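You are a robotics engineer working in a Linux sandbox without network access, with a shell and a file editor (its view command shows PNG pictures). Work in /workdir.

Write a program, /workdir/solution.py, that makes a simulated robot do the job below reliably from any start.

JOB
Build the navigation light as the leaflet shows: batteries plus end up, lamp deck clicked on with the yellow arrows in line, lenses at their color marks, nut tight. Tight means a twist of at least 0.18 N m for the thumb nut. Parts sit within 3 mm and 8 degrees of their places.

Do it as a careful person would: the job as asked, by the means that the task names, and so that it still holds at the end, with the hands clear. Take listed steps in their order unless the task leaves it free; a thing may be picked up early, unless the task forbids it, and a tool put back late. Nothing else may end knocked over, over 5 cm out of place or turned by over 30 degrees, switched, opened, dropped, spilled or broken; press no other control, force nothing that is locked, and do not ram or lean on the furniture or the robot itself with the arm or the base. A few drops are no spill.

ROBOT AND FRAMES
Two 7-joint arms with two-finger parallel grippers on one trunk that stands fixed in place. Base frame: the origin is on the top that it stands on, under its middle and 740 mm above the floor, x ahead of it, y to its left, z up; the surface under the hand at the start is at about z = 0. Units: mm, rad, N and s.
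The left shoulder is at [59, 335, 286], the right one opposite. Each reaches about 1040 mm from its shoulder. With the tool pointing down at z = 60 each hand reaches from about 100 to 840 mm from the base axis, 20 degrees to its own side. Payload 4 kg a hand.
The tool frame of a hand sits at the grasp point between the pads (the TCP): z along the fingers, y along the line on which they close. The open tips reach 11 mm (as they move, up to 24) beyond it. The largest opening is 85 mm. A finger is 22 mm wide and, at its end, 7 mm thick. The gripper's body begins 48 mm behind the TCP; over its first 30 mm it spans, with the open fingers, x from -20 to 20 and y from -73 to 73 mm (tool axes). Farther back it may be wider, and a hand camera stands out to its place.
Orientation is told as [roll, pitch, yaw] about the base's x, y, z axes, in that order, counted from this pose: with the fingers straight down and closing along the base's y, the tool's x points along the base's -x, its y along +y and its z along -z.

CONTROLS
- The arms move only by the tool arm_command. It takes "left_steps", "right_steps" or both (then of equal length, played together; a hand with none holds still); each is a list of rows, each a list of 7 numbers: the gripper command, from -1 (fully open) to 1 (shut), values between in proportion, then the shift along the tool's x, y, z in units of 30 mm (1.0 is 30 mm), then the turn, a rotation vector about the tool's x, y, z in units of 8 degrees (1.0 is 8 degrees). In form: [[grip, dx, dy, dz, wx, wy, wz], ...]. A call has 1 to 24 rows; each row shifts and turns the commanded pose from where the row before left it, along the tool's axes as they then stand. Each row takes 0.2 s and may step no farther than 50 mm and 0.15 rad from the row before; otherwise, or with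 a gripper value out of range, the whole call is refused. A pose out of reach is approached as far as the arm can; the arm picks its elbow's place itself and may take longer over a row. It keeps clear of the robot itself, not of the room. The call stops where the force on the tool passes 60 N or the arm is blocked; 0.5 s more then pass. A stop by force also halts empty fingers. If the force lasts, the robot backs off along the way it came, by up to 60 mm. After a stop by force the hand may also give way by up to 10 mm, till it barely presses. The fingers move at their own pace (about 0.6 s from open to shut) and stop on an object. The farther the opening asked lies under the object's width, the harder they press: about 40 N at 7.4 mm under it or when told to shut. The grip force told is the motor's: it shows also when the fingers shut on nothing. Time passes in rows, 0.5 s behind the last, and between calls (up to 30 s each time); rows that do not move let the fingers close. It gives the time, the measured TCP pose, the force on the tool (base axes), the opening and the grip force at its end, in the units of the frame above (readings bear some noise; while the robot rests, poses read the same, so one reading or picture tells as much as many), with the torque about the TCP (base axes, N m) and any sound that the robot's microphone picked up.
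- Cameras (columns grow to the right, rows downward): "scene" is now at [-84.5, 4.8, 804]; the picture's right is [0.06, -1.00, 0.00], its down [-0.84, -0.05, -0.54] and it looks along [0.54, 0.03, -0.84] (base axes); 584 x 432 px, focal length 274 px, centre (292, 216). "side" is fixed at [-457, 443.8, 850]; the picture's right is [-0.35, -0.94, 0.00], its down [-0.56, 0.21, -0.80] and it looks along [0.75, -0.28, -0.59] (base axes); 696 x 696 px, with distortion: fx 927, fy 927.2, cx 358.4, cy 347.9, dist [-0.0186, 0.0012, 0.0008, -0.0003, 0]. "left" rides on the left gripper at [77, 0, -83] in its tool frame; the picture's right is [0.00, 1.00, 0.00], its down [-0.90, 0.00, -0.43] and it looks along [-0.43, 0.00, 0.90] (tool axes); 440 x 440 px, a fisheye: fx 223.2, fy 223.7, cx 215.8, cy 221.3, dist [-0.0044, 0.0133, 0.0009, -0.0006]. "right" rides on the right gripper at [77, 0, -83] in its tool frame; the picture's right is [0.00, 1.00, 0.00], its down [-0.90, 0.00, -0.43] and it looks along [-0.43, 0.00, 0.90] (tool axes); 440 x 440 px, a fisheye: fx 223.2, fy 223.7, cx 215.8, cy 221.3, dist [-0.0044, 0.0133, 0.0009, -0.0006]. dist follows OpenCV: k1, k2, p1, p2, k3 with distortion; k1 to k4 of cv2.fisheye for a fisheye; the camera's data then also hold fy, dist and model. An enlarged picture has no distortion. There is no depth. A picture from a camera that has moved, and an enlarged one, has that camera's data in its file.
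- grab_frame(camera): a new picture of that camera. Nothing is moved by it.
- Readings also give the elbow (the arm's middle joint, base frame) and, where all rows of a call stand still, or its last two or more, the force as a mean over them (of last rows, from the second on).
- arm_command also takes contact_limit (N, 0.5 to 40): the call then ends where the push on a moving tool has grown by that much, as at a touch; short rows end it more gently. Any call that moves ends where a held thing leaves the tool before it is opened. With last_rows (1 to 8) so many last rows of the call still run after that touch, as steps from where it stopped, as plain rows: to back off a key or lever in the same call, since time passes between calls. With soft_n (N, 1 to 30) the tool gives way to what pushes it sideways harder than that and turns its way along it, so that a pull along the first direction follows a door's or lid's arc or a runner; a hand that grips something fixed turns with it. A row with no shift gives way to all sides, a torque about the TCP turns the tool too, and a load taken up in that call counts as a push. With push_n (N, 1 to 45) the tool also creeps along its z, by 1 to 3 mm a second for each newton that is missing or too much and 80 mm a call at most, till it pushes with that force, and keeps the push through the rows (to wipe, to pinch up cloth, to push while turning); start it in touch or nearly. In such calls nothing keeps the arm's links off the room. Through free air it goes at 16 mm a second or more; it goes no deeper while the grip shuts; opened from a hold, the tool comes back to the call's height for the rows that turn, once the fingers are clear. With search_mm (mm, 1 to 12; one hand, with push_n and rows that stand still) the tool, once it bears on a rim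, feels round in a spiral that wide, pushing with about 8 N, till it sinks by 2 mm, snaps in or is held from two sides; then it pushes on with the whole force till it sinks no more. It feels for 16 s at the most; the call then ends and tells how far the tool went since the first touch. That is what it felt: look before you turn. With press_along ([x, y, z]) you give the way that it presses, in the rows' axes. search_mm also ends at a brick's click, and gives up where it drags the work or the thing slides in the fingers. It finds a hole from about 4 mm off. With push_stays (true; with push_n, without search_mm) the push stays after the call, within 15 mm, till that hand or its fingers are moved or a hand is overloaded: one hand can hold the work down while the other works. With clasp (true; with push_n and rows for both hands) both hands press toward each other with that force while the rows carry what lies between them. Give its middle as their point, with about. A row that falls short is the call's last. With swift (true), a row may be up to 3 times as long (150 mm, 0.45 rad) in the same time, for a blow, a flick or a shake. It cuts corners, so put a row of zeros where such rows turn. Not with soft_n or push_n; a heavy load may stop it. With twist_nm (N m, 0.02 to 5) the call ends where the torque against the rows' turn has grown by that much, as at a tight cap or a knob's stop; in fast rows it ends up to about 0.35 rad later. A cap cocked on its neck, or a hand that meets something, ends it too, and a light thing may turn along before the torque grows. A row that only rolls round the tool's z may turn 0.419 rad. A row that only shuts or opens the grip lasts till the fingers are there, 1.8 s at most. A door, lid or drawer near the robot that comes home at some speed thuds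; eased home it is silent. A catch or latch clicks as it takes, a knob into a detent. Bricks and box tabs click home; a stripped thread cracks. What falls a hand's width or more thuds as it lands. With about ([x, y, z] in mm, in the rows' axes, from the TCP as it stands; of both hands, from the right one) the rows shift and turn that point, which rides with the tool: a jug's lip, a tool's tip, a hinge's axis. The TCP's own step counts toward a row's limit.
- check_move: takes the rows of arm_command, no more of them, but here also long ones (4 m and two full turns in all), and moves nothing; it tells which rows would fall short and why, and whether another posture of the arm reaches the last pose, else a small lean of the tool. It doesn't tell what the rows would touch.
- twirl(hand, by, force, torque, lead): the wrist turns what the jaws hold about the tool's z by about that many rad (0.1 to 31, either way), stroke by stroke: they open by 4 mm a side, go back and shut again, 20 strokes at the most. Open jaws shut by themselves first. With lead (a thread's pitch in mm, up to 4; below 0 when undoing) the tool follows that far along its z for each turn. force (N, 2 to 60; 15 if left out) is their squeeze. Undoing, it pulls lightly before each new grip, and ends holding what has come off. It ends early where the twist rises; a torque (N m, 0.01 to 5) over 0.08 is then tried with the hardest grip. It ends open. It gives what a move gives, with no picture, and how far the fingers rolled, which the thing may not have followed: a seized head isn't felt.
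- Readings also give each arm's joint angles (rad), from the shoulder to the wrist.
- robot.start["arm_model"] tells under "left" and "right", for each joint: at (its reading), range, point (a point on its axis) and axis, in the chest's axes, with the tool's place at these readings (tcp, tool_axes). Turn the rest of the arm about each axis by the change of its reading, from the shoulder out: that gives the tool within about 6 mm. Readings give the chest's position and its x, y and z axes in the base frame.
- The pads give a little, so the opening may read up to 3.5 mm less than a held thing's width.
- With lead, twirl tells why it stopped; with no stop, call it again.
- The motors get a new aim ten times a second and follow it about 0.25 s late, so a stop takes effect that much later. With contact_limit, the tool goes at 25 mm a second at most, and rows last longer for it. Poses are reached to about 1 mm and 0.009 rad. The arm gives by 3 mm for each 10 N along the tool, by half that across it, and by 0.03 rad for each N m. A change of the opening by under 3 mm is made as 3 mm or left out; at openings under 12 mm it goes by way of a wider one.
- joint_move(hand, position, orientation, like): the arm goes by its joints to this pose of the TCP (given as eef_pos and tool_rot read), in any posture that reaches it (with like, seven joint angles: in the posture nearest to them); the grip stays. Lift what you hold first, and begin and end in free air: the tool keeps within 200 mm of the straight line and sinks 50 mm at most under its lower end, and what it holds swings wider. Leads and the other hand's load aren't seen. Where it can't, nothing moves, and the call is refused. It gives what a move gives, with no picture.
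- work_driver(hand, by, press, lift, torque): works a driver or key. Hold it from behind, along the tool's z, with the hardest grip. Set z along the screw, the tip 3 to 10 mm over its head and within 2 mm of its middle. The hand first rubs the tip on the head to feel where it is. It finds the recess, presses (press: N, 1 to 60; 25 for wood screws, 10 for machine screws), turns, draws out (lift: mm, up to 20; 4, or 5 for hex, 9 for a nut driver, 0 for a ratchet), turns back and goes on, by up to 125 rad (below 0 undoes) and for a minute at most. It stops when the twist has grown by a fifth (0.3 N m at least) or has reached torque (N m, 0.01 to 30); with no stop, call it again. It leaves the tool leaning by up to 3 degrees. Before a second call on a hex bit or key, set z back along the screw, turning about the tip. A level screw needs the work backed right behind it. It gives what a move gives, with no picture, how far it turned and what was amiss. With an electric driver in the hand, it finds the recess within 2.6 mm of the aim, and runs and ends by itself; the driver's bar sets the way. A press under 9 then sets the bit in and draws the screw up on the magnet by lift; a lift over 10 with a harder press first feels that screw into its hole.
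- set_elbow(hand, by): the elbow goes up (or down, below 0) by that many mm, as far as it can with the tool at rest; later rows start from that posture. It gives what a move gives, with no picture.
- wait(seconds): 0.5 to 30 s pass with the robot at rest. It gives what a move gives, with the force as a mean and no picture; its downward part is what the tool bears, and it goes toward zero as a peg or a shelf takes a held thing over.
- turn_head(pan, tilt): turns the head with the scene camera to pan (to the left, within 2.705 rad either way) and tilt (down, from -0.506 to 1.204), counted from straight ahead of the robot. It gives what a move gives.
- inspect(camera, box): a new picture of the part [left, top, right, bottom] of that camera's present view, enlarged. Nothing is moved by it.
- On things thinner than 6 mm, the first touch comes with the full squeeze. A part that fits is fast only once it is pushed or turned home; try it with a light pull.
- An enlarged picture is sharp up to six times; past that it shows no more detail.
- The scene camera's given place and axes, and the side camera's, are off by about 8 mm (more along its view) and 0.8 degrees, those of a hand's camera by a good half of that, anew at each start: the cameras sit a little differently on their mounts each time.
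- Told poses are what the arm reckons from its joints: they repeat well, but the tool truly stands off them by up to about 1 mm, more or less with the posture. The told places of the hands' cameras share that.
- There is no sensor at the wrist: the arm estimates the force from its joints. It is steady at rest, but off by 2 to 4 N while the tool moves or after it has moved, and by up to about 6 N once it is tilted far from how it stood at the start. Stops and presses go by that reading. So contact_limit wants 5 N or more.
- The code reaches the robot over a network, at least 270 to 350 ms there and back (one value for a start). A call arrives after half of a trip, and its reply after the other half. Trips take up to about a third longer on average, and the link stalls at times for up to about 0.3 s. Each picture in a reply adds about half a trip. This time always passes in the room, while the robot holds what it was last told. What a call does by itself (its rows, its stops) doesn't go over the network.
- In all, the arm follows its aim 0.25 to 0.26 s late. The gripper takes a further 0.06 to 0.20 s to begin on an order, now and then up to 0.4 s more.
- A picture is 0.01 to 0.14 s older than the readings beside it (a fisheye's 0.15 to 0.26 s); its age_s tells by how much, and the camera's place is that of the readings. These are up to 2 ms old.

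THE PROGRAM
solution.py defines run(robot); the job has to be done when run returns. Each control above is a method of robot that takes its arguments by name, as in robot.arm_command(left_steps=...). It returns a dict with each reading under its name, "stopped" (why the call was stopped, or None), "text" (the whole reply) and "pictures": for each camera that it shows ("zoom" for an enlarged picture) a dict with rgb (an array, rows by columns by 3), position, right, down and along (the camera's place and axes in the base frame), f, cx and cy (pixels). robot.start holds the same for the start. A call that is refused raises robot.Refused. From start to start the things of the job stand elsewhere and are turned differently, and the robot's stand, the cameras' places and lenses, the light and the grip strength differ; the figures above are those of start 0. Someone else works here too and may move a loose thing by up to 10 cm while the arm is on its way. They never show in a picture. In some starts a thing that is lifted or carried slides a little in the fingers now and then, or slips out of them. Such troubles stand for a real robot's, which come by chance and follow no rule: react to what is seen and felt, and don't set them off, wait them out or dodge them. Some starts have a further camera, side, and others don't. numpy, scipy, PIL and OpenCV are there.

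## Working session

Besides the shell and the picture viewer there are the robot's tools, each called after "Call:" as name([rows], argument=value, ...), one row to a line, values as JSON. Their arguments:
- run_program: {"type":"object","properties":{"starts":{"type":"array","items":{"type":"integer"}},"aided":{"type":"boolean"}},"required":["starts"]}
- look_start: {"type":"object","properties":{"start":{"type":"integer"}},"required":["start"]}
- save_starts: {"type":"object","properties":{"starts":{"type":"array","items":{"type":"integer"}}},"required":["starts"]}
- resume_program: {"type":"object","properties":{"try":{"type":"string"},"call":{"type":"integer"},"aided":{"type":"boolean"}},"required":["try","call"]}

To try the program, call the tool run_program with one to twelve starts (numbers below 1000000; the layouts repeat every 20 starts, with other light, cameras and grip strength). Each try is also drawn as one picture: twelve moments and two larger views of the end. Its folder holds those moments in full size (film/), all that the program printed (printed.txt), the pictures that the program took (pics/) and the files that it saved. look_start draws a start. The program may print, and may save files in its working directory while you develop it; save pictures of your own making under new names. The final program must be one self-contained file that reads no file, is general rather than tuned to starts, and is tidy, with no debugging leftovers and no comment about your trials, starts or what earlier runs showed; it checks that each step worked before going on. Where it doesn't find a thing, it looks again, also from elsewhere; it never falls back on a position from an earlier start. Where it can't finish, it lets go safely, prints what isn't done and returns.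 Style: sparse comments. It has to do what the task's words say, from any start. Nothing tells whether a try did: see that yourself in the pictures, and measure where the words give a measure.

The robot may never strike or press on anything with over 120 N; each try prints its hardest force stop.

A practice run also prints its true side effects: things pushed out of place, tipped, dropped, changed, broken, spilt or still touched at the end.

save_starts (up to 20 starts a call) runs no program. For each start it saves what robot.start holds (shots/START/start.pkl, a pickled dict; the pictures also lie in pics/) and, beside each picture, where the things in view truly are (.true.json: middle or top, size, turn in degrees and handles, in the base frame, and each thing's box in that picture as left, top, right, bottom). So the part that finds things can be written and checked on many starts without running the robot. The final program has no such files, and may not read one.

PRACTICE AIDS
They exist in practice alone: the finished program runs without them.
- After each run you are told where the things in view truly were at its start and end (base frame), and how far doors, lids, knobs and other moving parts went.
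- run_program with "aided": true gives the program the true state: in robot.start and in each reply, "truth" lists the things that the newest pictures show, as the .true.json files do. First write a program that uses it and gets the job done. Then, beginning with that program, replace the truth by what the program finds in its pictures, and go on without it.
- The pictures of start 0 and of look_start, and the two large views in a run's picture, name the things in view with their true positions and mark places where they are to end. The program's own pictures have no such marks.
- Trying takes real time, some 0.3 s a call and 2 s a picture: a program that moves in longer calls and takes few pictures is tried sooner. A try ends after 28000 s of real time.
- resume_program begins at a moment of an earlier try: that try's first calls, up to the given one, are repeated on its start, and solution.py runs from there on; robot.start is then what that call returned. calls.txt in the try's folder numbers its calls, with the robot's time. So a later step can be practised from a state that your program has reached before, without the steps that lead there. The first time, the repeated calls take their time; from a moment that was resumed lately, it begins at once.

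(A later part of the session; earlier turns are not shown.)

```bash
cd /workdir && cat src/d_vision.py
```

```text
# ---------------------------------------------------------------- seeing

ON_TABLE = np.array([30, 30, 0.02, 1e-4, 1e-4, 0.5])


def camera_pose(frame):
    pose = shift(*frame["position"])
    pose[:3, :3] = Rotation.from_matrix(np.array([frame["right"], frame["down"], frame["along"]]).T).as_matrix()
    return pose


def ramp(value, start, end):
    return np.clip((value - start) / (end - start), 0, 1)


def chroma(rgb):
    """Red and blue against green, and their blend that is the same in sun and shade."""
    logs = np.log(cv2.GaussianBlur(rgb.astype(np.float32), (0, 0), 0.9) + 3)
    red, blue = logs[..., 0] - logs[..., 1], logs[..., 2] - logs[..., 1]
    return red, blue, 0.5 * red + 0.85 * blue


def table_tint(rgb):
    """The chroma of the green table top, which shows the camera's colour cast."""
    red, blue, blend = chroma(rgb)
    lit = (rgb[..., 1] > 45) & (rgb[..., 1] < 235)
    counts, bins = np.histogram(blend[lit], 60, (-0.3, 0.06))
    counts = np.convolve(counts, np.hanning(9), "same")
    peaks = np.flatnonzero((counts >= np.roll(counts, 1)) & (counts >= np.roll(counts, -1)) & (counts >= 0.3 * counts.max()))
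    table = lit & (np.abs(blend - bins[peaks[0]]) < 0.025)
    return np.median(red[table]), np.median(blue[table])


class View:
    """A pinhole picture, with the share that each colour has in each pixel."""

    def __init__(self, frame, mount, tint, bodies=()):
        self.told, self.mount, self.bodies = camera_pose(frame), mount, list(bodies)
        self.f, self.middle = frame["f"], np.array([frame["cx"], frame["cy"]]) - 0.5
        self.rgb = frame["rgb"]  # dbg
        r, g, b = np.moveaxis(cv2.GaussianBlur(frame["rgb"].astype(np.float32), (0, 0), 0.8), 2, 0)
        self.size = np.array(g.shape[::-1])
        self.features = np.dstack([(r + 2 * g + b) / 4, 1.5 * (r - g), 1.5 * (b - g)])
        red, blue, _ = chroma(frame["rgb"])
        red, blue = red - tint[0], blue - tint[1]
        blend, hue, depth = 0.5 * red + 0.85 * blue, np.arctan2(blue, red) / DEG, np.hypot(red, blue)

        def band(low, high, least):
            return ramp(hue, low - 3, low + 3) * ramp(hue, high + 3, high - 3) * ramp(depth, 0.75 * least, 1.25 * least)

        share = {"red": band(-18, 16, 0.4), "orange": band(-50, -20, 0.58), "yellow": band(-105, -55, 0.3),
                 "green": band(-172, -132, 0.3), "blue": band(122, 168, 0.22),
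                 "wood": band(-56, -24, 0.25) * ramp(depth, 0.75, 0.55)}
        pale = 1 - np.clip(sum(share.values()), 0, 1)
        grey = pale * np.maximum(ramp(blend, 0.035, 0.07), ramp(g, 22, 14)) * ramp(depth, 0.4, 0.3)
        table = pale * (1 - grey) * ramp(blend, -0.14, -0.08) * ramp(depth, 0.35, 0.25)
        around = [cv2.blur(image, (91, 91)) for image in (table * g + 0.02 * np.median(g), table + 0.02)]
        light = g * around[1] / np.maximum(around[0], 1e-3)
        share.update(table=table, grey=grey, steel=grey, hand=grey, mirror=grey + table, dark=grey * ramp(light, 1.5, 1.1),
                     white=grey * ramp(light, 0.5, 0.85))
        share["led"] = np.minimum(grey + share["yellow"] + share["wood"] + pale * ramp(red, 0.06, 0.12) * ramp(light, 1.05, 1.25), 1)
        share["blue"] = share["blue"] + grey * ramp(hue, 70, 105) * ramp(depth, 0.08, 0.14)
        share["cell"] = share["blue"] + share["yellow"]
        self.share = np.array([share[colour] for colour in COLOURS], np.float32)

    @property
    def pose(self):
        return self.told @ self.mount

    def project(self, points):
        local = apply(inverse(self.pose), points)
        return self.f * local[..., :2] / np.maximum(local[..., 2:], 1) + self.middle

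    def rays(self, pixels):
        return unit(np.insert((pixels - self.middle) / self.f, 2, 1, axis=-1) @ self.pose[:3, :3].T)

    def ground(self, pixel, height):
        ray = self.rays(np.array(pixel, float))
        return self.pose[:3, 3] + ray * (height - self.pose[2, 3]) / min(ray[2], -0.05)

    def scale(self, point):
        """Pixels per mm at this point."""
        return self.f / max(apply(inverse(self.pose), point)[2], 1)

    def shows(self, pixels, margin=1):
        return np.all((pixels >= margin) & (pixels < self.size - 1 - margin), axis=-1)

    def colour(self, colours, pixels):
        u, v = np.moveaxis(np.clip(np.rint(pixels), 0, self.size - 1).astype(int), -1, 0)
        return self.share[colours, v, u]

    def cover(self, shape, pose, others=()):
        """A grid of pixels over a part, with the colour that it gives each (0 beside it, -1 where it is hidden)."""
        hull = self.project(apply(pose, shape.hull))
        stride = max(np.sqrt(np.prod(np.ptp(hull, axis=0))) / 28, 1)
        low, high = np.maximum(hull.min(0) - 4 * stride, -stride), np.minimum(hull.max(0) + 4 * stride, self.size)
        pixels = np.dstack(np.meshgrid(*[np.arange(a, max(a + 1, b), stride) for a, b in zip(low, high)]))
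        eye, rays = self.pose[:3, 3], self.rays(pixels.reshape(-1, 2))
        depth, colours = cast([(shape.shown(pose), pose)], eye, rays)
        limit = np.minimum(depth, np.linalg.norm(apply(pose, shape.centre) - eye))
        colours[cast(self.bodies + list(others), eye, rays)[0] < limit - 0.3] = -1
        return pixels, colours.reshape(pixels.shape[:2])

    def likeness(self, pixels, colours, moves=np.zeros(2)):
        """How well a cover, moved by so many pixels, matches the picture: its own colours, and the table's round it."""
        colours = np.where(self.shows(pixels), colours, -1)
        inside = colours > 0
        halo = (cv2.dilate(inside.astype(np.uint8), np.ones((7, 7), np.uint8)) > 0) & (colours == 0)
        weights = np.bincount(colours[inside])[colours[inside]] ** -0.5
        own = self.colour(colours[inside], pixels[inside] + moves[..., None, :]) @ weights / max(weights.sum(), 4)
        return own, self.colour(0, pixels[halo] + moves[..., None, :]).sum(-1) / max(halo.sum(), 10)

    def marks(self, shape, pose, others=()):
        """How much of the painted marks is seen in their places, less how much is missed there."""
        eye, total = self.pose[:3, 3], 0.0
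        for mark in (solid for solid in shape.shown(pose) if solid.mark):
            points = apply(pose, (mark.hull[::2] + mark.hull.mean(0)) / 2)
            pixels = self.project(points)
            depth = cast([(shape.solids, pose)] + self.bodies + list(others), eye, unit(points - eye))[0]
            seen = self.shows(pixels) & (depth > np.linalg.norm(points - eye, axis=1) - 1)
            total += (seen * (2 * self.colour(mark.colour, pixels) - 1)).mean()
        return total

    def edges(self, solids, pose, others, reach):
        """Model edge points, their normals in the picture, and how far and how clearly an edge is seen beside each."""
        eye = self.pose[:3, 3]
        rows = np.vstack([solid.edges(apply(inverse(pose), eye)) for solid in solids])
        points = apply(pose, rows[:, :3])
        pixels = self.project(points)
        along = self.project(points + 0.1 * rows[:, 3:] @ pose[:3, :3].T) - pixels
        normals = unit(along)[:, ::-1] * (1, -1)
        scale = self.scale(points.mean(0))
        probes = self.rays(pixels + np.array([0, -2.0, 2.0])[:, None, None] * normals).reshape(-1, 3)
        own, own_colour = cast([(solids, pose)], eye, probes)
        rest, rest_colour = cast(self.bodies + list(others), eye, probes)
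        distance = np.linalg.norm(points - eye, axis=1)
        seen = self.shows(pixels, 3) & (own.reshape(3, -1)[0] > distance - 0.5) & (rest.reshape(3, -1).min(0) > distance - 1)
        _, before, after = np.where(own < rest, own_colour, rest_colour).reshape(3, -1)[:, seen, None]
        points, pixels, normals = points[seen], pixels[seen], normals[seen]
        length = np.minimum(np.linalg.norm(along[seen], axis=1) / (0.07 * scale), 1)
        if len(points) == 0:
            return points, normals, length, length, length
        reach = np.clip(reach * scale, 1.5, 45)
        steps = np.arange(-int(2 * reach) - 2, int(2 * reach) + 3) / 2
        path = pixels[:, None] + steps[:, None] * normals[:, None]
        profile = sum(cv2.remap(self.features, (path + side * normals[:, None, ::-1] * (1, -1)).astype(np.float32), None,
                                cv2.INTER_LINEAR, borderMode=cv2.BORDER_REPLICATE) for side in (-1.5, 0, 1.5)) / 3
        slope = np.linalg.norm(profile[:, 2:] - profile[:, :-2], axis=2)
        path, steps, aside = path[:, 2:-2], steps[2:-2], 2.2 * normals[:, None]
        change = (self.colour(before, path - aside) - self.colour(before, path + aside)
                  + self.colour(after, path + aside) - self.colour(after, path - aside))
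        greys = [COLOURS.index(colour) for colour in ("dark", "steel", "mirror", "hand")]
        plain = (before == after) | (np.isin(before, greys) & np.isin(after, greys))
        inner = 0.5 * np.maximum(self.colour(before, path - aside) * self.colour(after, path + aside), 0.2)
        peak = (slope[:, 1:-1] >= slope[:, :-2]) & (slope[:, 1:-1] >= slope[:, 2:])
        strength = peak * np.where(plain, inner, 0.1 + 0.9 * ramp(change, 0.1, 0.9)) * slope[:, 1:-1] / (slope[:, 1:-1] + 5)
        row, best = np.arange(len(points)), np.argmax(strength * np.exp(-0.5 * (steps / reach) ** 2), axis=1)
        low, mid, high = (slope[row, best + k] for k in range(3))
        offset = steps[best] + 0.25 * np.clip((low - high) / np.minimum(low - 2 * mid + high, -1e-3), -1, 1)
        return points, normals, offset, strength[row, best] * length, np.where(plain[:, 0], 0.4, 0.8) * length


def twist(vector):
    return shift(*vector[:3]) @ turn(*vector[3:])


def fit(solids, pose, views, spread=ON_TABLE, reach=4.0, others=(), frame=None, mount_spread=None):
    """Moves a part onto its edges in the views; gives the pose and the share of the edges that are found there.

    It may shift and turn along the axes of frame, by about spread. With mount_spread the views' camera is set right too.
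    """
    frame = shift(*pose[:3, 3]) if frame is None else frame
    start, mount, moves = inverse(frame) @ pose, views[0].mount, np.zeros(12)
    prior = np.diag(np.r_[spread, np.full(6, 1e-6) if mount_spread is None else mount_spread] ** -2.0)
    quality = 0.0
    for reach in [r for r in (12, 8, 5.5, 4, 2.7, 1.8, 1.2, 0.8, 0.6) if r <= reach]:
        rows, misses, weights, found, wanted = [], [], [], 0.0, 1e-6
        for view in views:
            points, normals, offsets, strengths, ideal = view.edges(solids, pose, others, reach)
            seen = apply(inverse(view.pose), points)
            pull = np.c_[normals, -(normals * seen[:, :2]).sum(1) / seen[:, 2]]
            on_part = pull @ view.pose[:3, :3].T @ frame[:3, :3]
            arms = apply(inverse(frame), points) - moves[:3]
            rows.append(np.c_[on_part, np.cross(arms, on_part), -pull, -np.cross(seen, pull)])
            misses.append(offsets * seen[:, 2] / view.f)
            blur = 0.25 + 0.6 * seen[:, 2] / view.f
            weights.append(strengths / blur ** 2 / 4)
            found += (strengths * (np.abs(misses[-1]) < 1.3 * blur)).sum()
            wanted += ideal.sum()
        rows, misses, weights = np.vstack(rows), np.concatenate(misses), np.concatenate(weights)
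        step, quality = np.zeros(12), found / wanted
        for _ in range(4):
            trust = weights / (1 + ((misses - rows @ step) / (0.3 * reach)) ** 2)
            step = np.linalg.solve(rows.T @ (trust[:, None] * rows) + prior, rows.T @ (trust * misses) - prior @ moves)
        moves += step
        pose = frame @ twist(moves[:6]) @ start
        if mount_spread is not None:
            for view in views:
                view.mount = mount @ twist(moves[6:])
    return pose, quality


def patches(view, shape):
    """Pixels at which a part of this shape may have its middle."""
    if shape.key == "dark":
        mask = cv2.medianBlur((view.share[0] < 0.5).astype(np.uint8), 5)
        _, labels, stats, _ = cv2.connectedComponentsWithStats(1 - mask)
        mask[stats[labels, 4] < 400] = 1
        room = cv2.GaussianBlur(cv2.distanceTransform(mask, cv2.DIST_L2, 5), (0, 0), 2)
        grey = cv2.blur(view.share[COLOURS.index("grey")], (25, 25)) > 0.3
        middles = np.argwhere((room >= cv2.dilate(room, np.ones((15, 15)))) & (room > 8) & grey)[:, ::-1]
        areas = np.pi * room[middles[:, 1], middles[:, 0]] ** 2
    else:
        mask = (view.share[COLOURS.index(shape.key)] > 0.5).astype(np.uint8)
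        mask = cv2.medianBlur(cv2.morphologyEx(mask, cv2.MORPH_CLOSE, np.ones((5, 5))), 3)
        _, _, stats, middles = cv2.connectedComponentsWithStats(mask)
        middles, areas = middles[1:], stats[1:, 4]
    kept = []
    for middle, area in zip(middles[areas > 15], areas[areas > 15]):
        place, eye = view.ground(middle, 15), view.pose[:3, 3]
        if shape.area[0] < area / view.scale(place) ** 2 < shape.area[1] and np.hypot(*place[:2]) < 1100:
            if cast(view.bodies, eye, view.rays(middle)[None])[0] > np.linalg.norm(place - eye):
                kept.append(middle)
    return kept[:12]


def rate(view, shape, pose, quality, others=()):
    """A score up to 1 for a fitted part, from its colours, the table round it and its edges."""
    inside, halo = view.likeness(*view.cover(shape, pose, others))
    return shape.ease * inside * (0.3 + 0.7 * halo) * np.interp(quality, (0, 0.6, 1), (0.2, 0.92, 1.1))


def detect(view, shape, anyhow=False, others=()):
    """Parts of a shape on the table, as (score, pose). With anyhow, also those that do not stand as they should."""
    found = []
    rests = shape.rests if anyhow or shape is DECK else shape.rests[:1]
    keys = [COLOURS.index(colour) for colour in ("blue", "yellow")] if shape is BATTERY else range(1, len(COLOURS))
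    nearby = np.mgrid[-2:3, -2:3].reshape(2, -1).T * min(0.12 * shape.size, 5)
    for middle in patches(view, shape):
        guesses = []
        for rest in rests:
            height = apply(rest, shape.centre)[2]
            for yaw in circle(shape.turns if abs(rest[2, 2]) > 0.9 else 24):
                pose = shift(*view.ground(middle, height)[:2]) @ turn(z=yaw) @ rest
                pixels, colours = view.cover(shape, pose, others)
                weights = np.isin(colours, keys).astype(np.uint8)
                if weights.any():
                    if shape.key == "dark":
                        weights = cv2.distanceTransform(np.pad(weights, 1), cv2.DIST_L2, 5)[1:-1, 1:-1] ** 4
                    moves = middle - np.tensordot(weights / weights.sum(), pixels) + nearby * view.scale(pose[:3, 3])
                    inside, halo = view.likeness(pixels, colours, moves)
                    scores = inside * (0.3 + 0.7 * halo)
                    move = view.ground(middle + moves[np.argmax(scores)], height) - view.ground(middle, height)
                    guesses.append((scores.max(), shift(*move) @ pose))
        best = (0, None)
        for likeness, pose in sorted(guesses, key=lambda guess: -guess[0])[:4]:
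            if likeness > 0.3 and best[0] < 0.85:
                pose, quality = fit(shape.shown(pose), pose, [view], reach=5.5, others=others, frame=shift(*apply(pose, shape.centre)))
                if view.shows(view.project(apply(pose, shape.hull))).mean() > 0.75:
                    usual = 1 if tilt(pose) < 0.3 or shape is DECK else 0.9
                    best = max(best, (usual * rate(view, shape, pose, quality, others), pose), key=lambda guess: guess[0])
        if best[0] > 0.3:
            found.append(best)
    return found


def find_leaflet(view):
    """The leaflet's pose, from its three darkest drawings, its blank paper and the table before it; or None."""
    def face(places):
        return np.array([(-0.453 * up, across, 0.892 * up) for across, up in places])

    drawings = [face([(y + dy, up + du) for dy, du in polar(r, circle(6))])
                for y, up, r in ((101, 47, 23), (-101, 35, 15), (-152, 225, 20))]
    paper = face([(y, up) for y in (-195, -150, -50, 0, 45, 160, 195) for up in (12, 45, 78)] + [(130, 285), (195, 285)])
    table = np.array([(12, y, 0) for y in np.linspace(-200, 200, 9)] + [(-12, -225, 0), (-12, 225, 0)])
    grey = view.share[COLOURS.index("grey")]
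    light = view.features[..., 0] / np.maximum(cv2.blur(view.features[..., 0], (25, 25)), 1)

    def score(pose):
        def at(image, points):
            u, v = np.clip(np.rint(view.project(apply(pose, points))), 0, view.size - 1).astype(int).T
            return image[v, u]
        dark = np.prod([ramp(at(light, points), 0.95, 0.6).mean() + 0.1 for points in drawings]) ** (1 / 3)
        return dark * (at(grey, paper) * ramp(at(light, paper), 0.8, 1)).mean() * at(view.share[0], table).mean()

    _, _, stats, middles = cv2.connectedComponentsWithStats(((light < 0.7) & (grey > 0.5)).astype(np.uint8))
    discs = [view.ground(middle, 42) for middle, area in zip(middles, stats[:, 4]) if 40 < area < 1500]
    poses = [shift(*disc[:2]) @ turn(z=yaw) @ shift(21, -101) for disc in discs if np.hypot(*disc[:2]) < 1100 for yaw in circle(72)]
    pose = max(poses, key=score, default=np.eye(4))
    for step in (8, 4, 2):
        pose = max((pose @ shift(x, y) @ turn(z=yaw / 300) for x in (0, -step, step) for y in (0, -step, step)
                    for yaw in (0, -step, step)), key=score)
    return pose if score(pose) > 0.4 else None
```

```bash
cd /workdir && cat src/f_bench.py
```

```text
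# ---------------------------------------------------------------- keeping track of the parts

MOUNT_SPREAD = np.array([5, 5, 5, 0.012, 0.012, 0.012])


class Part:
    """A loose thing. In a hand, in_hand is its pose in the tool frame and width the opening that it keeps."""

    def __init__(self, shape):
        self.shape, self.name = shape, shape.name
        self.pose = self.hand = self.in_hand = self.width = self.lost_near = None
        self.exact = False

    def lose(self, near):
        self.pose, self.hand, self.exact, self.lost_near = None, None, False, near

    @property
    def middle(self):
        return apply(self.pose, self.shape.centre)

    @property
    def body(self):
        return self.shape.shown(self.pose), self.pose

    @property
    def balls(self):
        return self.shape.placed_balls(self.pose)

    @property
    def top(self):
        return apply(self.pose, self.shape.hull)[:, 2].max()


class Bench(Rig):
    """The robot with its map of the table."""

    def __init__(self, robot):
        super().__init__(robot)
        self.parts = [Part(shape) for shape in SHAPES for _ in range(shape.count)]
        self.base = next(part for part in self.parts if part.shape is BASE)

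    def others(self, but=None):
        return [part for part in self.parts if part is not but and part.pose is not None]

    def bodies(self, but):
        """The parts that may hide, or stand behind, the one that is looked at."""
        return [part.body for part in self.others(but) if part.hand
                or (part.exact and np.linalg.norm(part.middle - but.middle) < 110 + part.shape.size)]

    def take_stock(self, views, wanted, lost=None):
        """Enters in the map those of the wanted parts that the views show, and gives them. The lost one may lie anyhow."""
        found = [(score, shape, pose, view) for view in views for shape in dict.fromkeys(part.shape for part in wanted)
                 for score, pose in detect(view, shape, lost is not None and shape is lost.shape)]
        fixed = [part for part in self.others() if part not in wanted or (part is self.base and part.shape is not BASE)]
        seen = []
        for score, shape, pose, view in sorted(found, key=lambda item: -item[0]):
            eye, middle = view.pose[:3, 3], apply(pose, shape.centre)
            free = [part for part in wanted if part.shape is shape and part not in seen]
            outside = np.any(middle[:2] < self.room.low) or np.any(middle[:2] > self.room.high)
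            if not free or score < (0.6 if outside else 0.47):
                continue
            known = [part for part in seen + fixed if part not in free]
            rays = unit(apply(pose, shape.hull[::5]) * 0.7 + middle * 0.3 - eye)
            if np.isfinite(cast([part.body for part in known], eye, rays)[0]).mean() > 0.55 or any(
                    np.linalg.norm((part.middle - middle)[:2]) < 0.4 * min(part.shape.size + shape.size, 100)
                    for part in known if not part.hand):
                continue
            part = min(free, key=lambda part: 45 if part.pose is None else np.linalg.norm(part.middle - middle))
            note(f"   seen {shape.name} {score:.2f} {P4(pose)} was {P4(part.pose)}")  # dbg
            part.pose, part.exact = pose, False
            seen.append(part)
            self.room.admit(middle)
        show(views[len(views) // 3], seen, "stock")  # dbg
        return seen

    def survey(self, lost=None):
        """Looks over the table from the head."""
        for hand in HANDS:
            if not self.held(hand):
                self.park(hand)
        self.call("turn_head", pan=0.0, tilt=1.1)
        self.frames["scene"] = self.call("grab_frame", camera="scene")["pictures"]["scene"]
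        if "scene" not in self.tints:
            self.picture("scene", (330, 0, 0), 250)
        if self.room.leaflet is None:
            self.room.leaflet = find_leaflet(self.view("scene", self.frames["scene"]))
            note("leaflet", P4(self.room.leaflet))  # dbg
        tiles = [(x, y, 0) for x in (110, 290, 490, 730) for y in (-400, -135, 135, 400)]
        return self.take_stock([self.picture("scene", tile, 150) for tile in tiles],
                               [part for part in self.parts if not part.hand], lost)

    def correct_survey(self, offset):
        """Shifts what only the head has seen by the error of its camera."""
        move, told = shift(*offset[:2]), camera_pose(self.frames["scene"])
        self.mounts["scene"] = inverse(told) @ move @ told @ self.mounts["scene"]
        for part in self.others():
            if not part.exact:
                part.pose = move @ part.pose
        if self.room.leaflet is not None:
            self.room.leaflet = move @ self.room.leaflet

    def vantage(self, hand, point, height, yaws=circle(12), leans=(0, 25 * DEG), aside=50):
        """Plans for looking down at a point."""
        options = [(yaw, side, lean) for yaw in yaws for lean in leans for side in (circle(4) if lean else [0])]
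        tracks = [[shift(*point) @ turn(z=yaw + side) @ turn(y=lean) @ turn(z=-side) @ DOWN @ shift(-aside, 0, -height)]
                  for yaw, side, lean in options]
        return self.plans(hand, tracks, np.array([8 * lean ** 2 for _, _, lean in options]))

    def idle(self, hand):
        return 0.8 * (np.abs(self.joints(OTHER[hand]) - PARK)[:6].max() > 0.15)

    def look_down(self, point, hands):
        """Brings a hand's camera high over a point; gives that hand, or None."""
        for plan in sorted((plan for hand in hands for plan in self.vantage(hand, point, 250, aside=-10)[:2]),
                           key=lambda plan: plan.cost + self.idle(plan.hand)):
            try:
                self.start(plan)
            except Setback:
                continue
            return plan.hand
        return None

    def search(self, part):
        """Looks for a part: near its last place, then from the head, then all over the table."""
        if part.pose is not None:
            part.lose(part.middle)
        near = part.lost_near
        note("search", part.name, near)  # dbg
        hands = [hand for hand in HANDS if self.held(hand)] or HANDS
        places = [(x, y) for x in (300, 500, 110, 700) for y in (390, 130, -130, -390)]
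        for place in [near] * (near is not None) + [None] + places:
            if place is None:
                self.survey(part)
            else:
                hand = self.look_down(np.r_[place[:2], 0], hands)
                if hand:
                    self.take_stock([self.picture(hand, np.r_[place[:2], 0], 190)], [part], part)
            if part.pose is not None:
                return
        raise Setback(f"the {part.name} is nowhere to be seen")

    def measure(self, part, hand, margin=14):
        """Refines the place of a part that rests on the table from a close picture; gives that picture, or None."""
        shape, others = part.shape, self.bodies(part)
        view = self.picture(hand, part.middle, min(shape.size, 60) + margin)

        def refined(pose, reach=2.7):
            pose, quality = fit(shape.shown(pose), pose, [view], reach=reach, others=others, frame=shift(*apply(pose, shape.centre)))
            return rate(view, shape, pose, quality, others), pose

        guesses = [refined(part.pose)] + [refined(part.pose, 8)] * (not part.exact)
        if max(score for score, _ in guesses) < 0.72:
            guesses += [refined(part.pose, 12)] + [found for found in detect(view, shape, True, others)
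                                                   if np.linalg.norm(apply(found[1], shape.centre) - part.middle) < 15 + margin]
        score, pose = max(guesses, key=lambda guess: guess[0])
        if shape in (NUT, LID) and abs(pose[2, 2]) > 0.9:
            score, pose = max(refined(pose), refined(shape.upturned(pose), 5.5), key=lambda guess: guess[0])
        if any(solid.mark for solid in shape.shown(pose)):
            spun = max((pose @ turn(z=spin) for spin in circle(60)), key=lambda spun: view.marks(shape, spun, others))
            if view.marks(shape, spun, others) > max(view.marks(shape, pose, others), 0) + 0.4:
                score, pose = refined(spun)
            score *= view.marks(shape, pose, others) > -0.3
        note(f"   measure {part.name} {score:.2f} {P4(pose)} was {P4(part.pose)} {TRUE(self, part)}")  # dbg
        if score > 0.5:
            part.pose, part.exact = pose, True
        show(view, [part], "measure", others)  # dbg
        return view if score > 0.5 else None

    def calibrate(self, hand):
        """Finds how the camera sits on its hand, from several views of the bare base; tells whether they agree."""
        base, views = self.base, []
        if base.pose is None:
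            self.search(base)
        for yaw, height, aside in ((0, 190, 50), (80, 70, 10), (170, 60, 70), (260, 110, 20), (310, 150, 130)):
            yaws = (yaw + np.array([0, -25, 25, -50, 50])) * DEG
            plans = self.vantage(hand, base.middle, height, yaws, (0, 20 * DEG, 40 * DEG), aside)
            if not plans:
                continue
            self.start(plans[0])
            if views:
                views.append(self.picture(hand, base.middle, 68))
                continue
            if not self.take_stock([self.picture(hand, base.middle, 150)], [base]):
                self.search(base)
                return False
            views.append(self.measure(base, hand))
            if views[0] is None:
                return False
        if len(views) < 3:
            return False
        pose, quality = fit(BASE.solids, base.pose, views, reach=12, mount_spread=MOUNT_SPREAD)
        fits = [fit(BASE.solids, pose, [view], reach=1.8) for view in views]
        note(f"calibrated {hand} q{quality:.2f} {P4(pose)} {[(round(difference(p, pose)[0], 2), round(q, 2)) for p, q in fits]} {views[0].mount[:3, 3]} {Rotation.from_matrix(views[0].mount[:3, :3]).as_rotvec() * 1000}".replace("np.float64", ""))  # dbg
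        if any(difference(alone, pose)[0] > 1.2 or share < 0.6 * quality for alone, share in fits) or quality < 0.35:
            for view in views: base.pose = pose; show(view, [base], "cal")  # dbg
            return False
        self.mounts[hand], base.pose = views[0].mount, pose
        return True
```

```bash
cd /workdir && cat src/g_hands.py
```

```text
# ---------------------------------------------------------------- picking up and putting down

STANDOFF = 85
TIGHT = np.array([2, 2, 0.4, 0.006, 0.012, 0.015])
LOOSE = np.array([5, 2, 5, 0.01, 0.2, 0.1])


class Grasp:
    """The tool's pose on a part: fingertips at a level, closing along y of place, leaning about their lower corner."""

    def __init__(self, level, width, lean=0, flip=False, cost=0.0, edge=7.0, place=np.eye(4)):
        self.width, self.opening, self.cost = width, min(width + 18, 84), cost + abs(lean) / 25
        corner = place @ shift(edge, 0, level + 3.5) @ turn(y=lean * DEG) @ shift(-7)
        self.pose = corner @ DOWN @ shift(z=3.5 - tip_reach(width)) @ turn(z=np.pi * flip)


def leaning(level, width, leans, **more):
    return [Grasp(level, width, lean, flip, **more) for lean in leans for flip in (False, True)]


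def wall(radius, side, bearing=0):
    return turn(z=bearing * DEG) @ shift(radius) @ turn(z=side * np.pi / 2)


def building_grasps(shape):
    """The grasps in which a part is built in. A battery is held near the pads' edge, to clear its neighbours."""
    if shape is DECK:
        return [Grasp(50.8, 9, cost=0.4 * (1 + np.cos(spin)), place=turn(z=spin)) for spin in circle(18)]
    if shape in LENSES:
        return [Grasp(24, 5.5, cost=abs(bearing) / 25, place=wall(24.85, side, bearing))
                for bearing in (0, -20, 20) for side in (-1, 1)]
    if shape is SEAL:
        return [Grasp(2.5, 7, place=wall(27.1, side)) for side in (-1, 1)]
    if shape is BATTERY:
        return leaning(35, 14, [0], place=shift(6))
    return [Grasp(*{LAMP: (7, 17.5), LID: (8.3, 22), NUT: (5.5, 25.5)}[shape])]


def shifting_grasps(shape):
    """The grasps in which a part is moved or turned over on the table."""
    if shape in LENSES:
        span = shape.solids[0].span
        chord, foot = 55.2 * np.sin(span), 24.45 * np.cos(span)
        return (building_grasps(shape) + [grasp for side in (-1, 1) for grasp in leaning(20, 5.5, (18, 35), place=wall(24.85, side))]
                + leaning(9, chord, (45,), edge=foot + 13.7, cost=1) + leaning(9, chord, (45,), edge=5 - foot, place=turn(z=np.pi), cost=1))
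    if shape is SEAL:
        return [grasp for side in (-1, 1) for grasp in leaning(1.2, 7, (0, 6), place=wall(27.1, side))]
    if shape is BASE:
        return [grasp for spin in circle(12) for grasp in leaning(26, 50, (0, 15, 30), place=turn(z=spin))]
    upturned = shape.upturned(np.eye(4))
    return {BATTERY: leaning(30, 14, (0, 18, 33, 45)) + leaning(24, 14, (45,), place=upturned),
            DECK: leaning(51, 9, (0, 20)) + leaning(10, 61, (30, 42, 54, 66, 78, 90), edge=-2),
            LAMP: leaning(2, 17.5, (0, 20, 35, 45)),
            LID: leaning(8.3, 22, (0, 15, 30), edge=5) + leaning(4, 63, (38, 46, 54), edge=3, place=upturned),
            NUT: leaning(2, 25.5, (0, 20, 35, 45), edge=4) + leaning(1, 25.5, (45,), edge=4, place=upturned)}[shape]


def rests(shape):
    """The poses in which a part may be let go, the most upright first. From the tipped ones it falls upright."""
    tipped = {DECK: [20], LID: [68, 74]}.get(shape, [])
    return sorted(shape.rests + [shape.resting(turn(y=pitch * DEG)) for pitch in tipped], key=tilt)


def twins(shape, pose):
    """A pose, and the upturned one if the part is the same that way."""
    return [pose, shape.upturned(pose)] if shape in (LAMP, *LENSES) and abs(pose[2, 2]) < 0.5 else [pose]


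def spins(pose, free=True):
    """A pose, and if it is free to spin about its axis, the others that are as good."""
    if not free:
        return [pose]
    return [pose @ turn(z=heading(pose[2, :2]) * (abs(pose[2, 2]) < 0.9) + spin) for spin in circle(18)]


def spun_like(pose, like):
    relative = pose[:3, :3].T @ like[:3, :3]
    return pose @ turn(z=np.arctan2(relative[1, 0] - relative[0, 1], relative[0, 0] + relative[1, 1]))


def is_round(shape, building):
    return shape in (BATTERY, SEAL, LAMP, LID, NUT) or (shape is DECK and not building)


class Move:
    """A way to take a part with one hand and bring it to a goal, on the light (building) or on the table."""

    def __init__(self, grasp, tool, pick, goal, cost, building):
        self.hand, self.grasp, self.tool, self.pick = pick.hand, grasp, tool, pick
        self.goal, self.cost, self.building = goal, cost, building


class Hands(Bench):
    """Takes parts from the table and sets them down."""

    def rise(self, part, pose):
        """How far a part is lifted from a pose to pass over the others."""
        hull = apply(pose, part.shape.hull)
        tops = [other.top for other in self.others(part) if np.linalg.norm((other.middle - hull.mean(0))[:2]) < 170]
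        return max(max(tops + [50]) + 22 - hull[:, 2].min(), 25)

    def reachable(self, hand, tools, track, costs, opening, skip):
        usable = [i for i, tool in enumerate(tools) if tool[2, 2] < -0.25 and abs(tool[2, 1]) < 0.56]
        if not usable:
            return []
        costs = np.broadcast_to(costs, len(tools))[usable] + [3 * tools[i][2, 1] ** 2 for i in usable]
        plans = self.plans(hand, [track(tools[i]) for i in usable], costs, opening, skip)
        for plan in plans:
            plan.index = usable[plan.index]
        return plans

    def picks(self, part, building):
        """The best way to each grasp, as {(hand, grasp): (tool pose, plan)}."""
        grasps = building_grasps(part.shape) if building else shifting_grasps(part.shape)
        poses = [pose for twin in twins(part.shape, part.pose) for pose in spins(twin, is_round(part.shape, building))]
        rise, best = self.rise(part, part.pose), {}
        for hand in HANDS:
            for opening in sorted({grasp.opening for grasp in grasps}):
                options = [(grasp, pose @ grasp.pose) for grasp in grasps if grasp.opening == opening for pose in poses]
                for plan in self.reachable(hand, [tool for _, tool in options],
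                                           lambda tool: [tool @ shift(z=-STANDOFF), tool @ shift(z=-30), tool, shift(z=rise) @ tool],
                                           [grasp.cost + self.idle(hand) for grasp, _ in options], opening, [part]):
                    best.setdefault((hand, options[plan.index][0]), (options[plan.index][1], plan))
        return best

    def landings(self, hand, part, width, options, building, costs=0.0):
        """Plans for options of (goal of the part, tool's pose on the part)."""
        rise = self.rise(part, options[0][0])

        def track(tool):
            if building:
                return [shift(z=rise) @ tool @ shift(-45 - min(part.shape.size, 32)), shift(z=rise) @ tool, tool]
            return [shift(z=rise) @ tool, tool, tool @ shift(z=-60)]

        return self.reachable(hand, [goal @ on_part for goal, on_part in options], track, costs, width + 8,
                              [part] + [self.base] * building)

    def free_to_spin(self, part, building):
        return is_round(part.shape, building) and not (building and part.shape is BATTERY)

    def best_move(self, part, picks, goals, building):
        moves = []
        for hand, width in dict.fromkeys((hand, grasp.width) for hand, grasp in picks):
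            options = [(pose, grasp, goal) for picker, grasp in picks if (picker, grasp.width) == (hand, width)
                       for goal in goals for pose in spins(goal, self.free_to_spin(part, building))]
            costs = [picks[hand, grasp][1].cost for _, grasp, _ in options]
            if min(costs) < min([move.cost for move in moves], default=np.inf):
                for plan in self.landings(hand, part, width, [(pose, grasp.pose) for pose, grasp, _ in options], building, costs)[:1]:
                    _, grasp, goal = options[plan.index]
                    moves.append(Move(grasp, *picks[hand, grasp], goal, plan.cost, building))
        return min(moves, key=lambda move: move.cost, default=None)

    def free_spots(self, part):
        """Places with room round them that both arms reach well, the best first."""
        spots = np.array([(x, y, 0) for x in range(220, 560, 15) for y in range(-300, 301, 15)], float)
        balls = np.vstack([other.balls for other in self.others(part)])
        room = (np.linalg.norm(spots[:, None, :2] - balls[:, :2], axis=2) - balls[:, 3]).min(1) - part.shape.size
        room = np.minimum(room, self.room.gap(spots[:, None] + (0, 0, 60), np.zeros(1)) - 90)
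        merit = np.minimum(room, 60) - 0.15 * np.linalg.norm(spots - (340, 0, 0), axis=1)
        kept = []
        for i in np.argsort(-merit):
            if room[i] > 10 and all(np.linalg.norm(spots[i] - spot) > 60 for spot in kept):
                kept.append(spots[i])
        return kept[:8]

    def table_goals(self, part, spot, rest):
        if part is self.base:
            return [shift(*spot) @ turn(z=heading(part.pose[:, 0]) + yaw) for yaw in (0, -0.3, 0.3)]
        return [shift(*spot) @ turn(z=yaw) @ rest for yaw in (circle(12) if part.shape in LENSES or 0.1 < tilt(rest) < 3 else [0])]

    def shifting_move(self, part):
        """A move that leaves the part upright, or nearer to it, on a free spot."""
        picks, spots = self.picks(part, False), self.free_spots(part)
        for rest in rests(part.shape):
            if tilt(rest) > tilt(part.pose) + 0.3:
                break
            moves = []
            for k, spot in enumerate(spots):
                move = self.best_move(part, picks, self.table_goals(part, spot, rest), False)
                if move:
                    move.cost += 0.4 * k
                    moves.append(move)
                    if len(moves) == 3:
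                        break
            if moves:
                return min(moves, key=lambda move: move.cost)
        return None

    def pick(self, part, choose):
        """Looks at a part and takes it, by the move that choose gives."""
        for _ in range(7):
            if part.pose is None:
                self.search(part)
            move = choose()
            if move is None:
                raise Setback(f"no hand reaches the {part.name}")
            hand, standoff = move.hand, move.tool @ shift(z=-STANDOFF)
            note(f"pick {part.name} {hand} {move.building} cost {move.cost:.2f} tool {P4(move.tool @ DOWN)} goal {P4(move.goal)}")  # dbg
            distance, angle = difference(standoff, self.pose(hand))
            if distance < 45 and angle < 0.5 and np.abs(move.pick.postures[0] - self.joints(hand)).max() < 0.6:
                self.opening[hand] = move.grasp.opening
                self.glide(hand, standoff)
            else:
                self.start(move.pick)
                self.grip(hand, move.grasp.opening)
            if not self.measure(part, hand, 26):
                self.search(part)
                continue
            planned = move.tool @ inverse(move.grasp.pose)
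            part.pose = max(twins(part.shape, part.pose), key=lambda pose: pose[:3, 2] @ planned[:3, 2])
            if is_round(part.shape, move.building):
                part.pose = spun_like(part.pose, planned)
            tool = part.pose @ move.grasp.pose
            distance, angle = difference(tool, move.tool)
            if distance < 14 and angle < 0.3:
                self.take(part, hand, tool, move.grasp)
                return move
        raise Setback(f"the {part.name} does not keep its place")

    def approach(self, hand, goal, way, **options):
        """Moves to a pose over the last stretch way, making up for what the arm lags across it."""
        if not self.glide(hand, shift(*-way) @ goal, step=18):
            return False
        lag = (self.pose(hand) - goal)[:3, 3]
        lag -= unit(way) * (lag @ unit(way))
        return self.glide(hand, shift(*-np.clip(lag, -1, 1)) @ goal, step=5, **options)

    def hover(self, hand, goal, tolerance):
        """Comes down to a pose in free air, again if need be, till what the arm lags is made up for."""
        aim = goal
        for _ in range(5):
            self.glide(hand, shift(z=6) @ aim, step=18)
            self.glide(hand, aim, step=4)
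            miss = (goal - self.pose(hand))[:3, 3]
            if np.linalg.norm(miss[:2]) < tolerance:
                break
            aim = shift(*0.8 * np.clip(miss, -1.5, 1.5)) @ aim

    def take(self, part, hand, tool, grasp):
        if not self.approach(hand, tool, 32 * tool[:3, 2], contact_limit=9) and difference(tool, self.pose(hand))[0] > 2:
            self.glide(hand, self.pose(hand) @ shift(z=-STANDOFF))
            raise Setback(f"the fingers met something over the {part.name}")
        width = self.grip(hand, 0.0)
        if abs(width - grasp.width + 0.7) > 3:
            self.grip(hand, grasp.opening)
            self.glide(hand, self.aim[hand] @ shift(z=-STANDOFF))
            raise Setback(f"the fingers missed the {part.name}")
        off_centre = (inverse(self.pose(hand)) @ tool)[1, 3]
        part.hand, part.width = hand, width
        part.in_hand = shift(y=-off_centre) @ inverse(self.pose(hand)) @ part.pose
        self.glide(hand, shift(z=self.rise(part, part.pose)) @ self.aim[hand], step=20)

    def check_grip(self, part):
        """Measures how a part sits in the fingers; tells whether it was made out."""
        hand, shape = part.hand, part.shape
        view, tool, others = self.picture(hand, part.middle, shape.size + 14), self.pose(hand), self.bodies(part)
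        frame = tool @ shift(z=tip_reach(self.width(hand)) - 6)

        def fitted(start, spread, reach, handicap):
            pose, quality = fit(shape.shown(start), start, [view], spread, reach, others, frame)
            note(f"   grip {part.name} q{quality:.2f} {REL(frame, part.pose, pose)} {TRUE(self, part) if not handicap else ''}")  # dbg
            return quality - handicap, pose

        guesses = [fitted(part.pose, TIGHT, 2.7, 0), fitted(part.pose, LOOSE, 5.5, 0.13)]
        if shape in (NUT, LID):
            guesses.append(fitted(shape.upturned(part.pose), TIGHT, 4, 0.1))
        if max(quality for quality, _ in guesses) < 0.4:
            guesses += [fitted(frame @ shift(z=slide) @ turn(y=pitch * DEG) @ inverse(frame) @ part.pose, LOOSE, 4, 0.2)
                        for slide in (0, 6) for pitch in (-24, -12, 0, 12, 24)]
        quality, pose = max(guesses, key=lambda guess: guess[0])
        if quality > 0.2:
            part.pose, part.in_hand = pose, inverse(tool) @ pose
        show(view, [part], "grip", others)  # dbg
        return quality > 0.2

    def carry(self, part, goal, building):
        """Brings a held part over its goal."""
        hand = part.hand
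        options = [(pose, inverse(part.in_hand)) for pose in spins(goal, self.free_to_spin(part, building))]
        part.hand = None
        plans = self.landings(hand, part, part.width, options, building)
        part.hand = hand
        if not plans:
            raise Setback(f"the {part.name} cannot be brought to its place")
        self.start(plans[0])

    def release(self, part, back=60.0):
        hand = part.hand
        part.hand = None
        self.grip(hand, np.clip(part.width + (7 if part.width < 20 else 14), 12.2, 85))
        self.glide(hand, self.aim[hand] @ shift(z=-back), step=15)

    def set_down(self, part, goal):
        hand = part.hand
        self.carry(part, goal, False)
        before = part.in_hand
        self.check_grip(part)
        if difference(before, part.in_hand)[1] > 0.1:
            self.carry(part, goal, False)
        if is_round(part.shape, False):
            goal = spun_like(goal, part.pose)
        tool = goal @ inverse(part.in_hand)
        self.glide(hand, shift(z=14) @ tool, step=18)
        self.glide(hand, shift(z=-1) @ tool, step=3, contact_limit=6)
        self.release(part)
        if not any(abs(tilt(goal) - tilt(rest)) < 0.1 for rest in part.shape.rests):
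            foot = min(apply(goal, part.shape.hull), key=lambda point: point[2])
            goal = shift(*foot[:2]) @ turn(z=heading(goal[:2, 2])) @ shift(-31)
        part.pose, part.exact = goal, False

    def put_aside(self, part):
        """Sets a held part down on a free spot, as upright as it can."""
        for goal in (goal for rest in rests(part.shape) for spot in self.free_spots(part)[:4]
                     for goal in self.table_goals(part, spot, rest)):
            try:
                return self.set_down(part, goal)
            except Setback:
                if not part.hand:
                    raise
        raise Setback(f"there is no place to put the {part.name}")

    def back_off(self, hand):
        """Lifts a hand, with what it holds, clear of the parts round it."""
        part, tool = self.held(hand), self.pose(hand)
        lowest = (apply(tool, self.body(hand)[:, :3])[:, 2] - self.body(hand)[:, 3]).min()
        tops = [other.top for other in self.others(part) if np.linalg.norm((other.middle - tool[:3, 3])[:2]) < 170]
        if lowest < max(tops + [50]) + 12:
            self.aim[hand] = tool
            self.glide(hand, shift(z=max(tops + [50]) + 22 - lowest) @ tool, step=12)
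```

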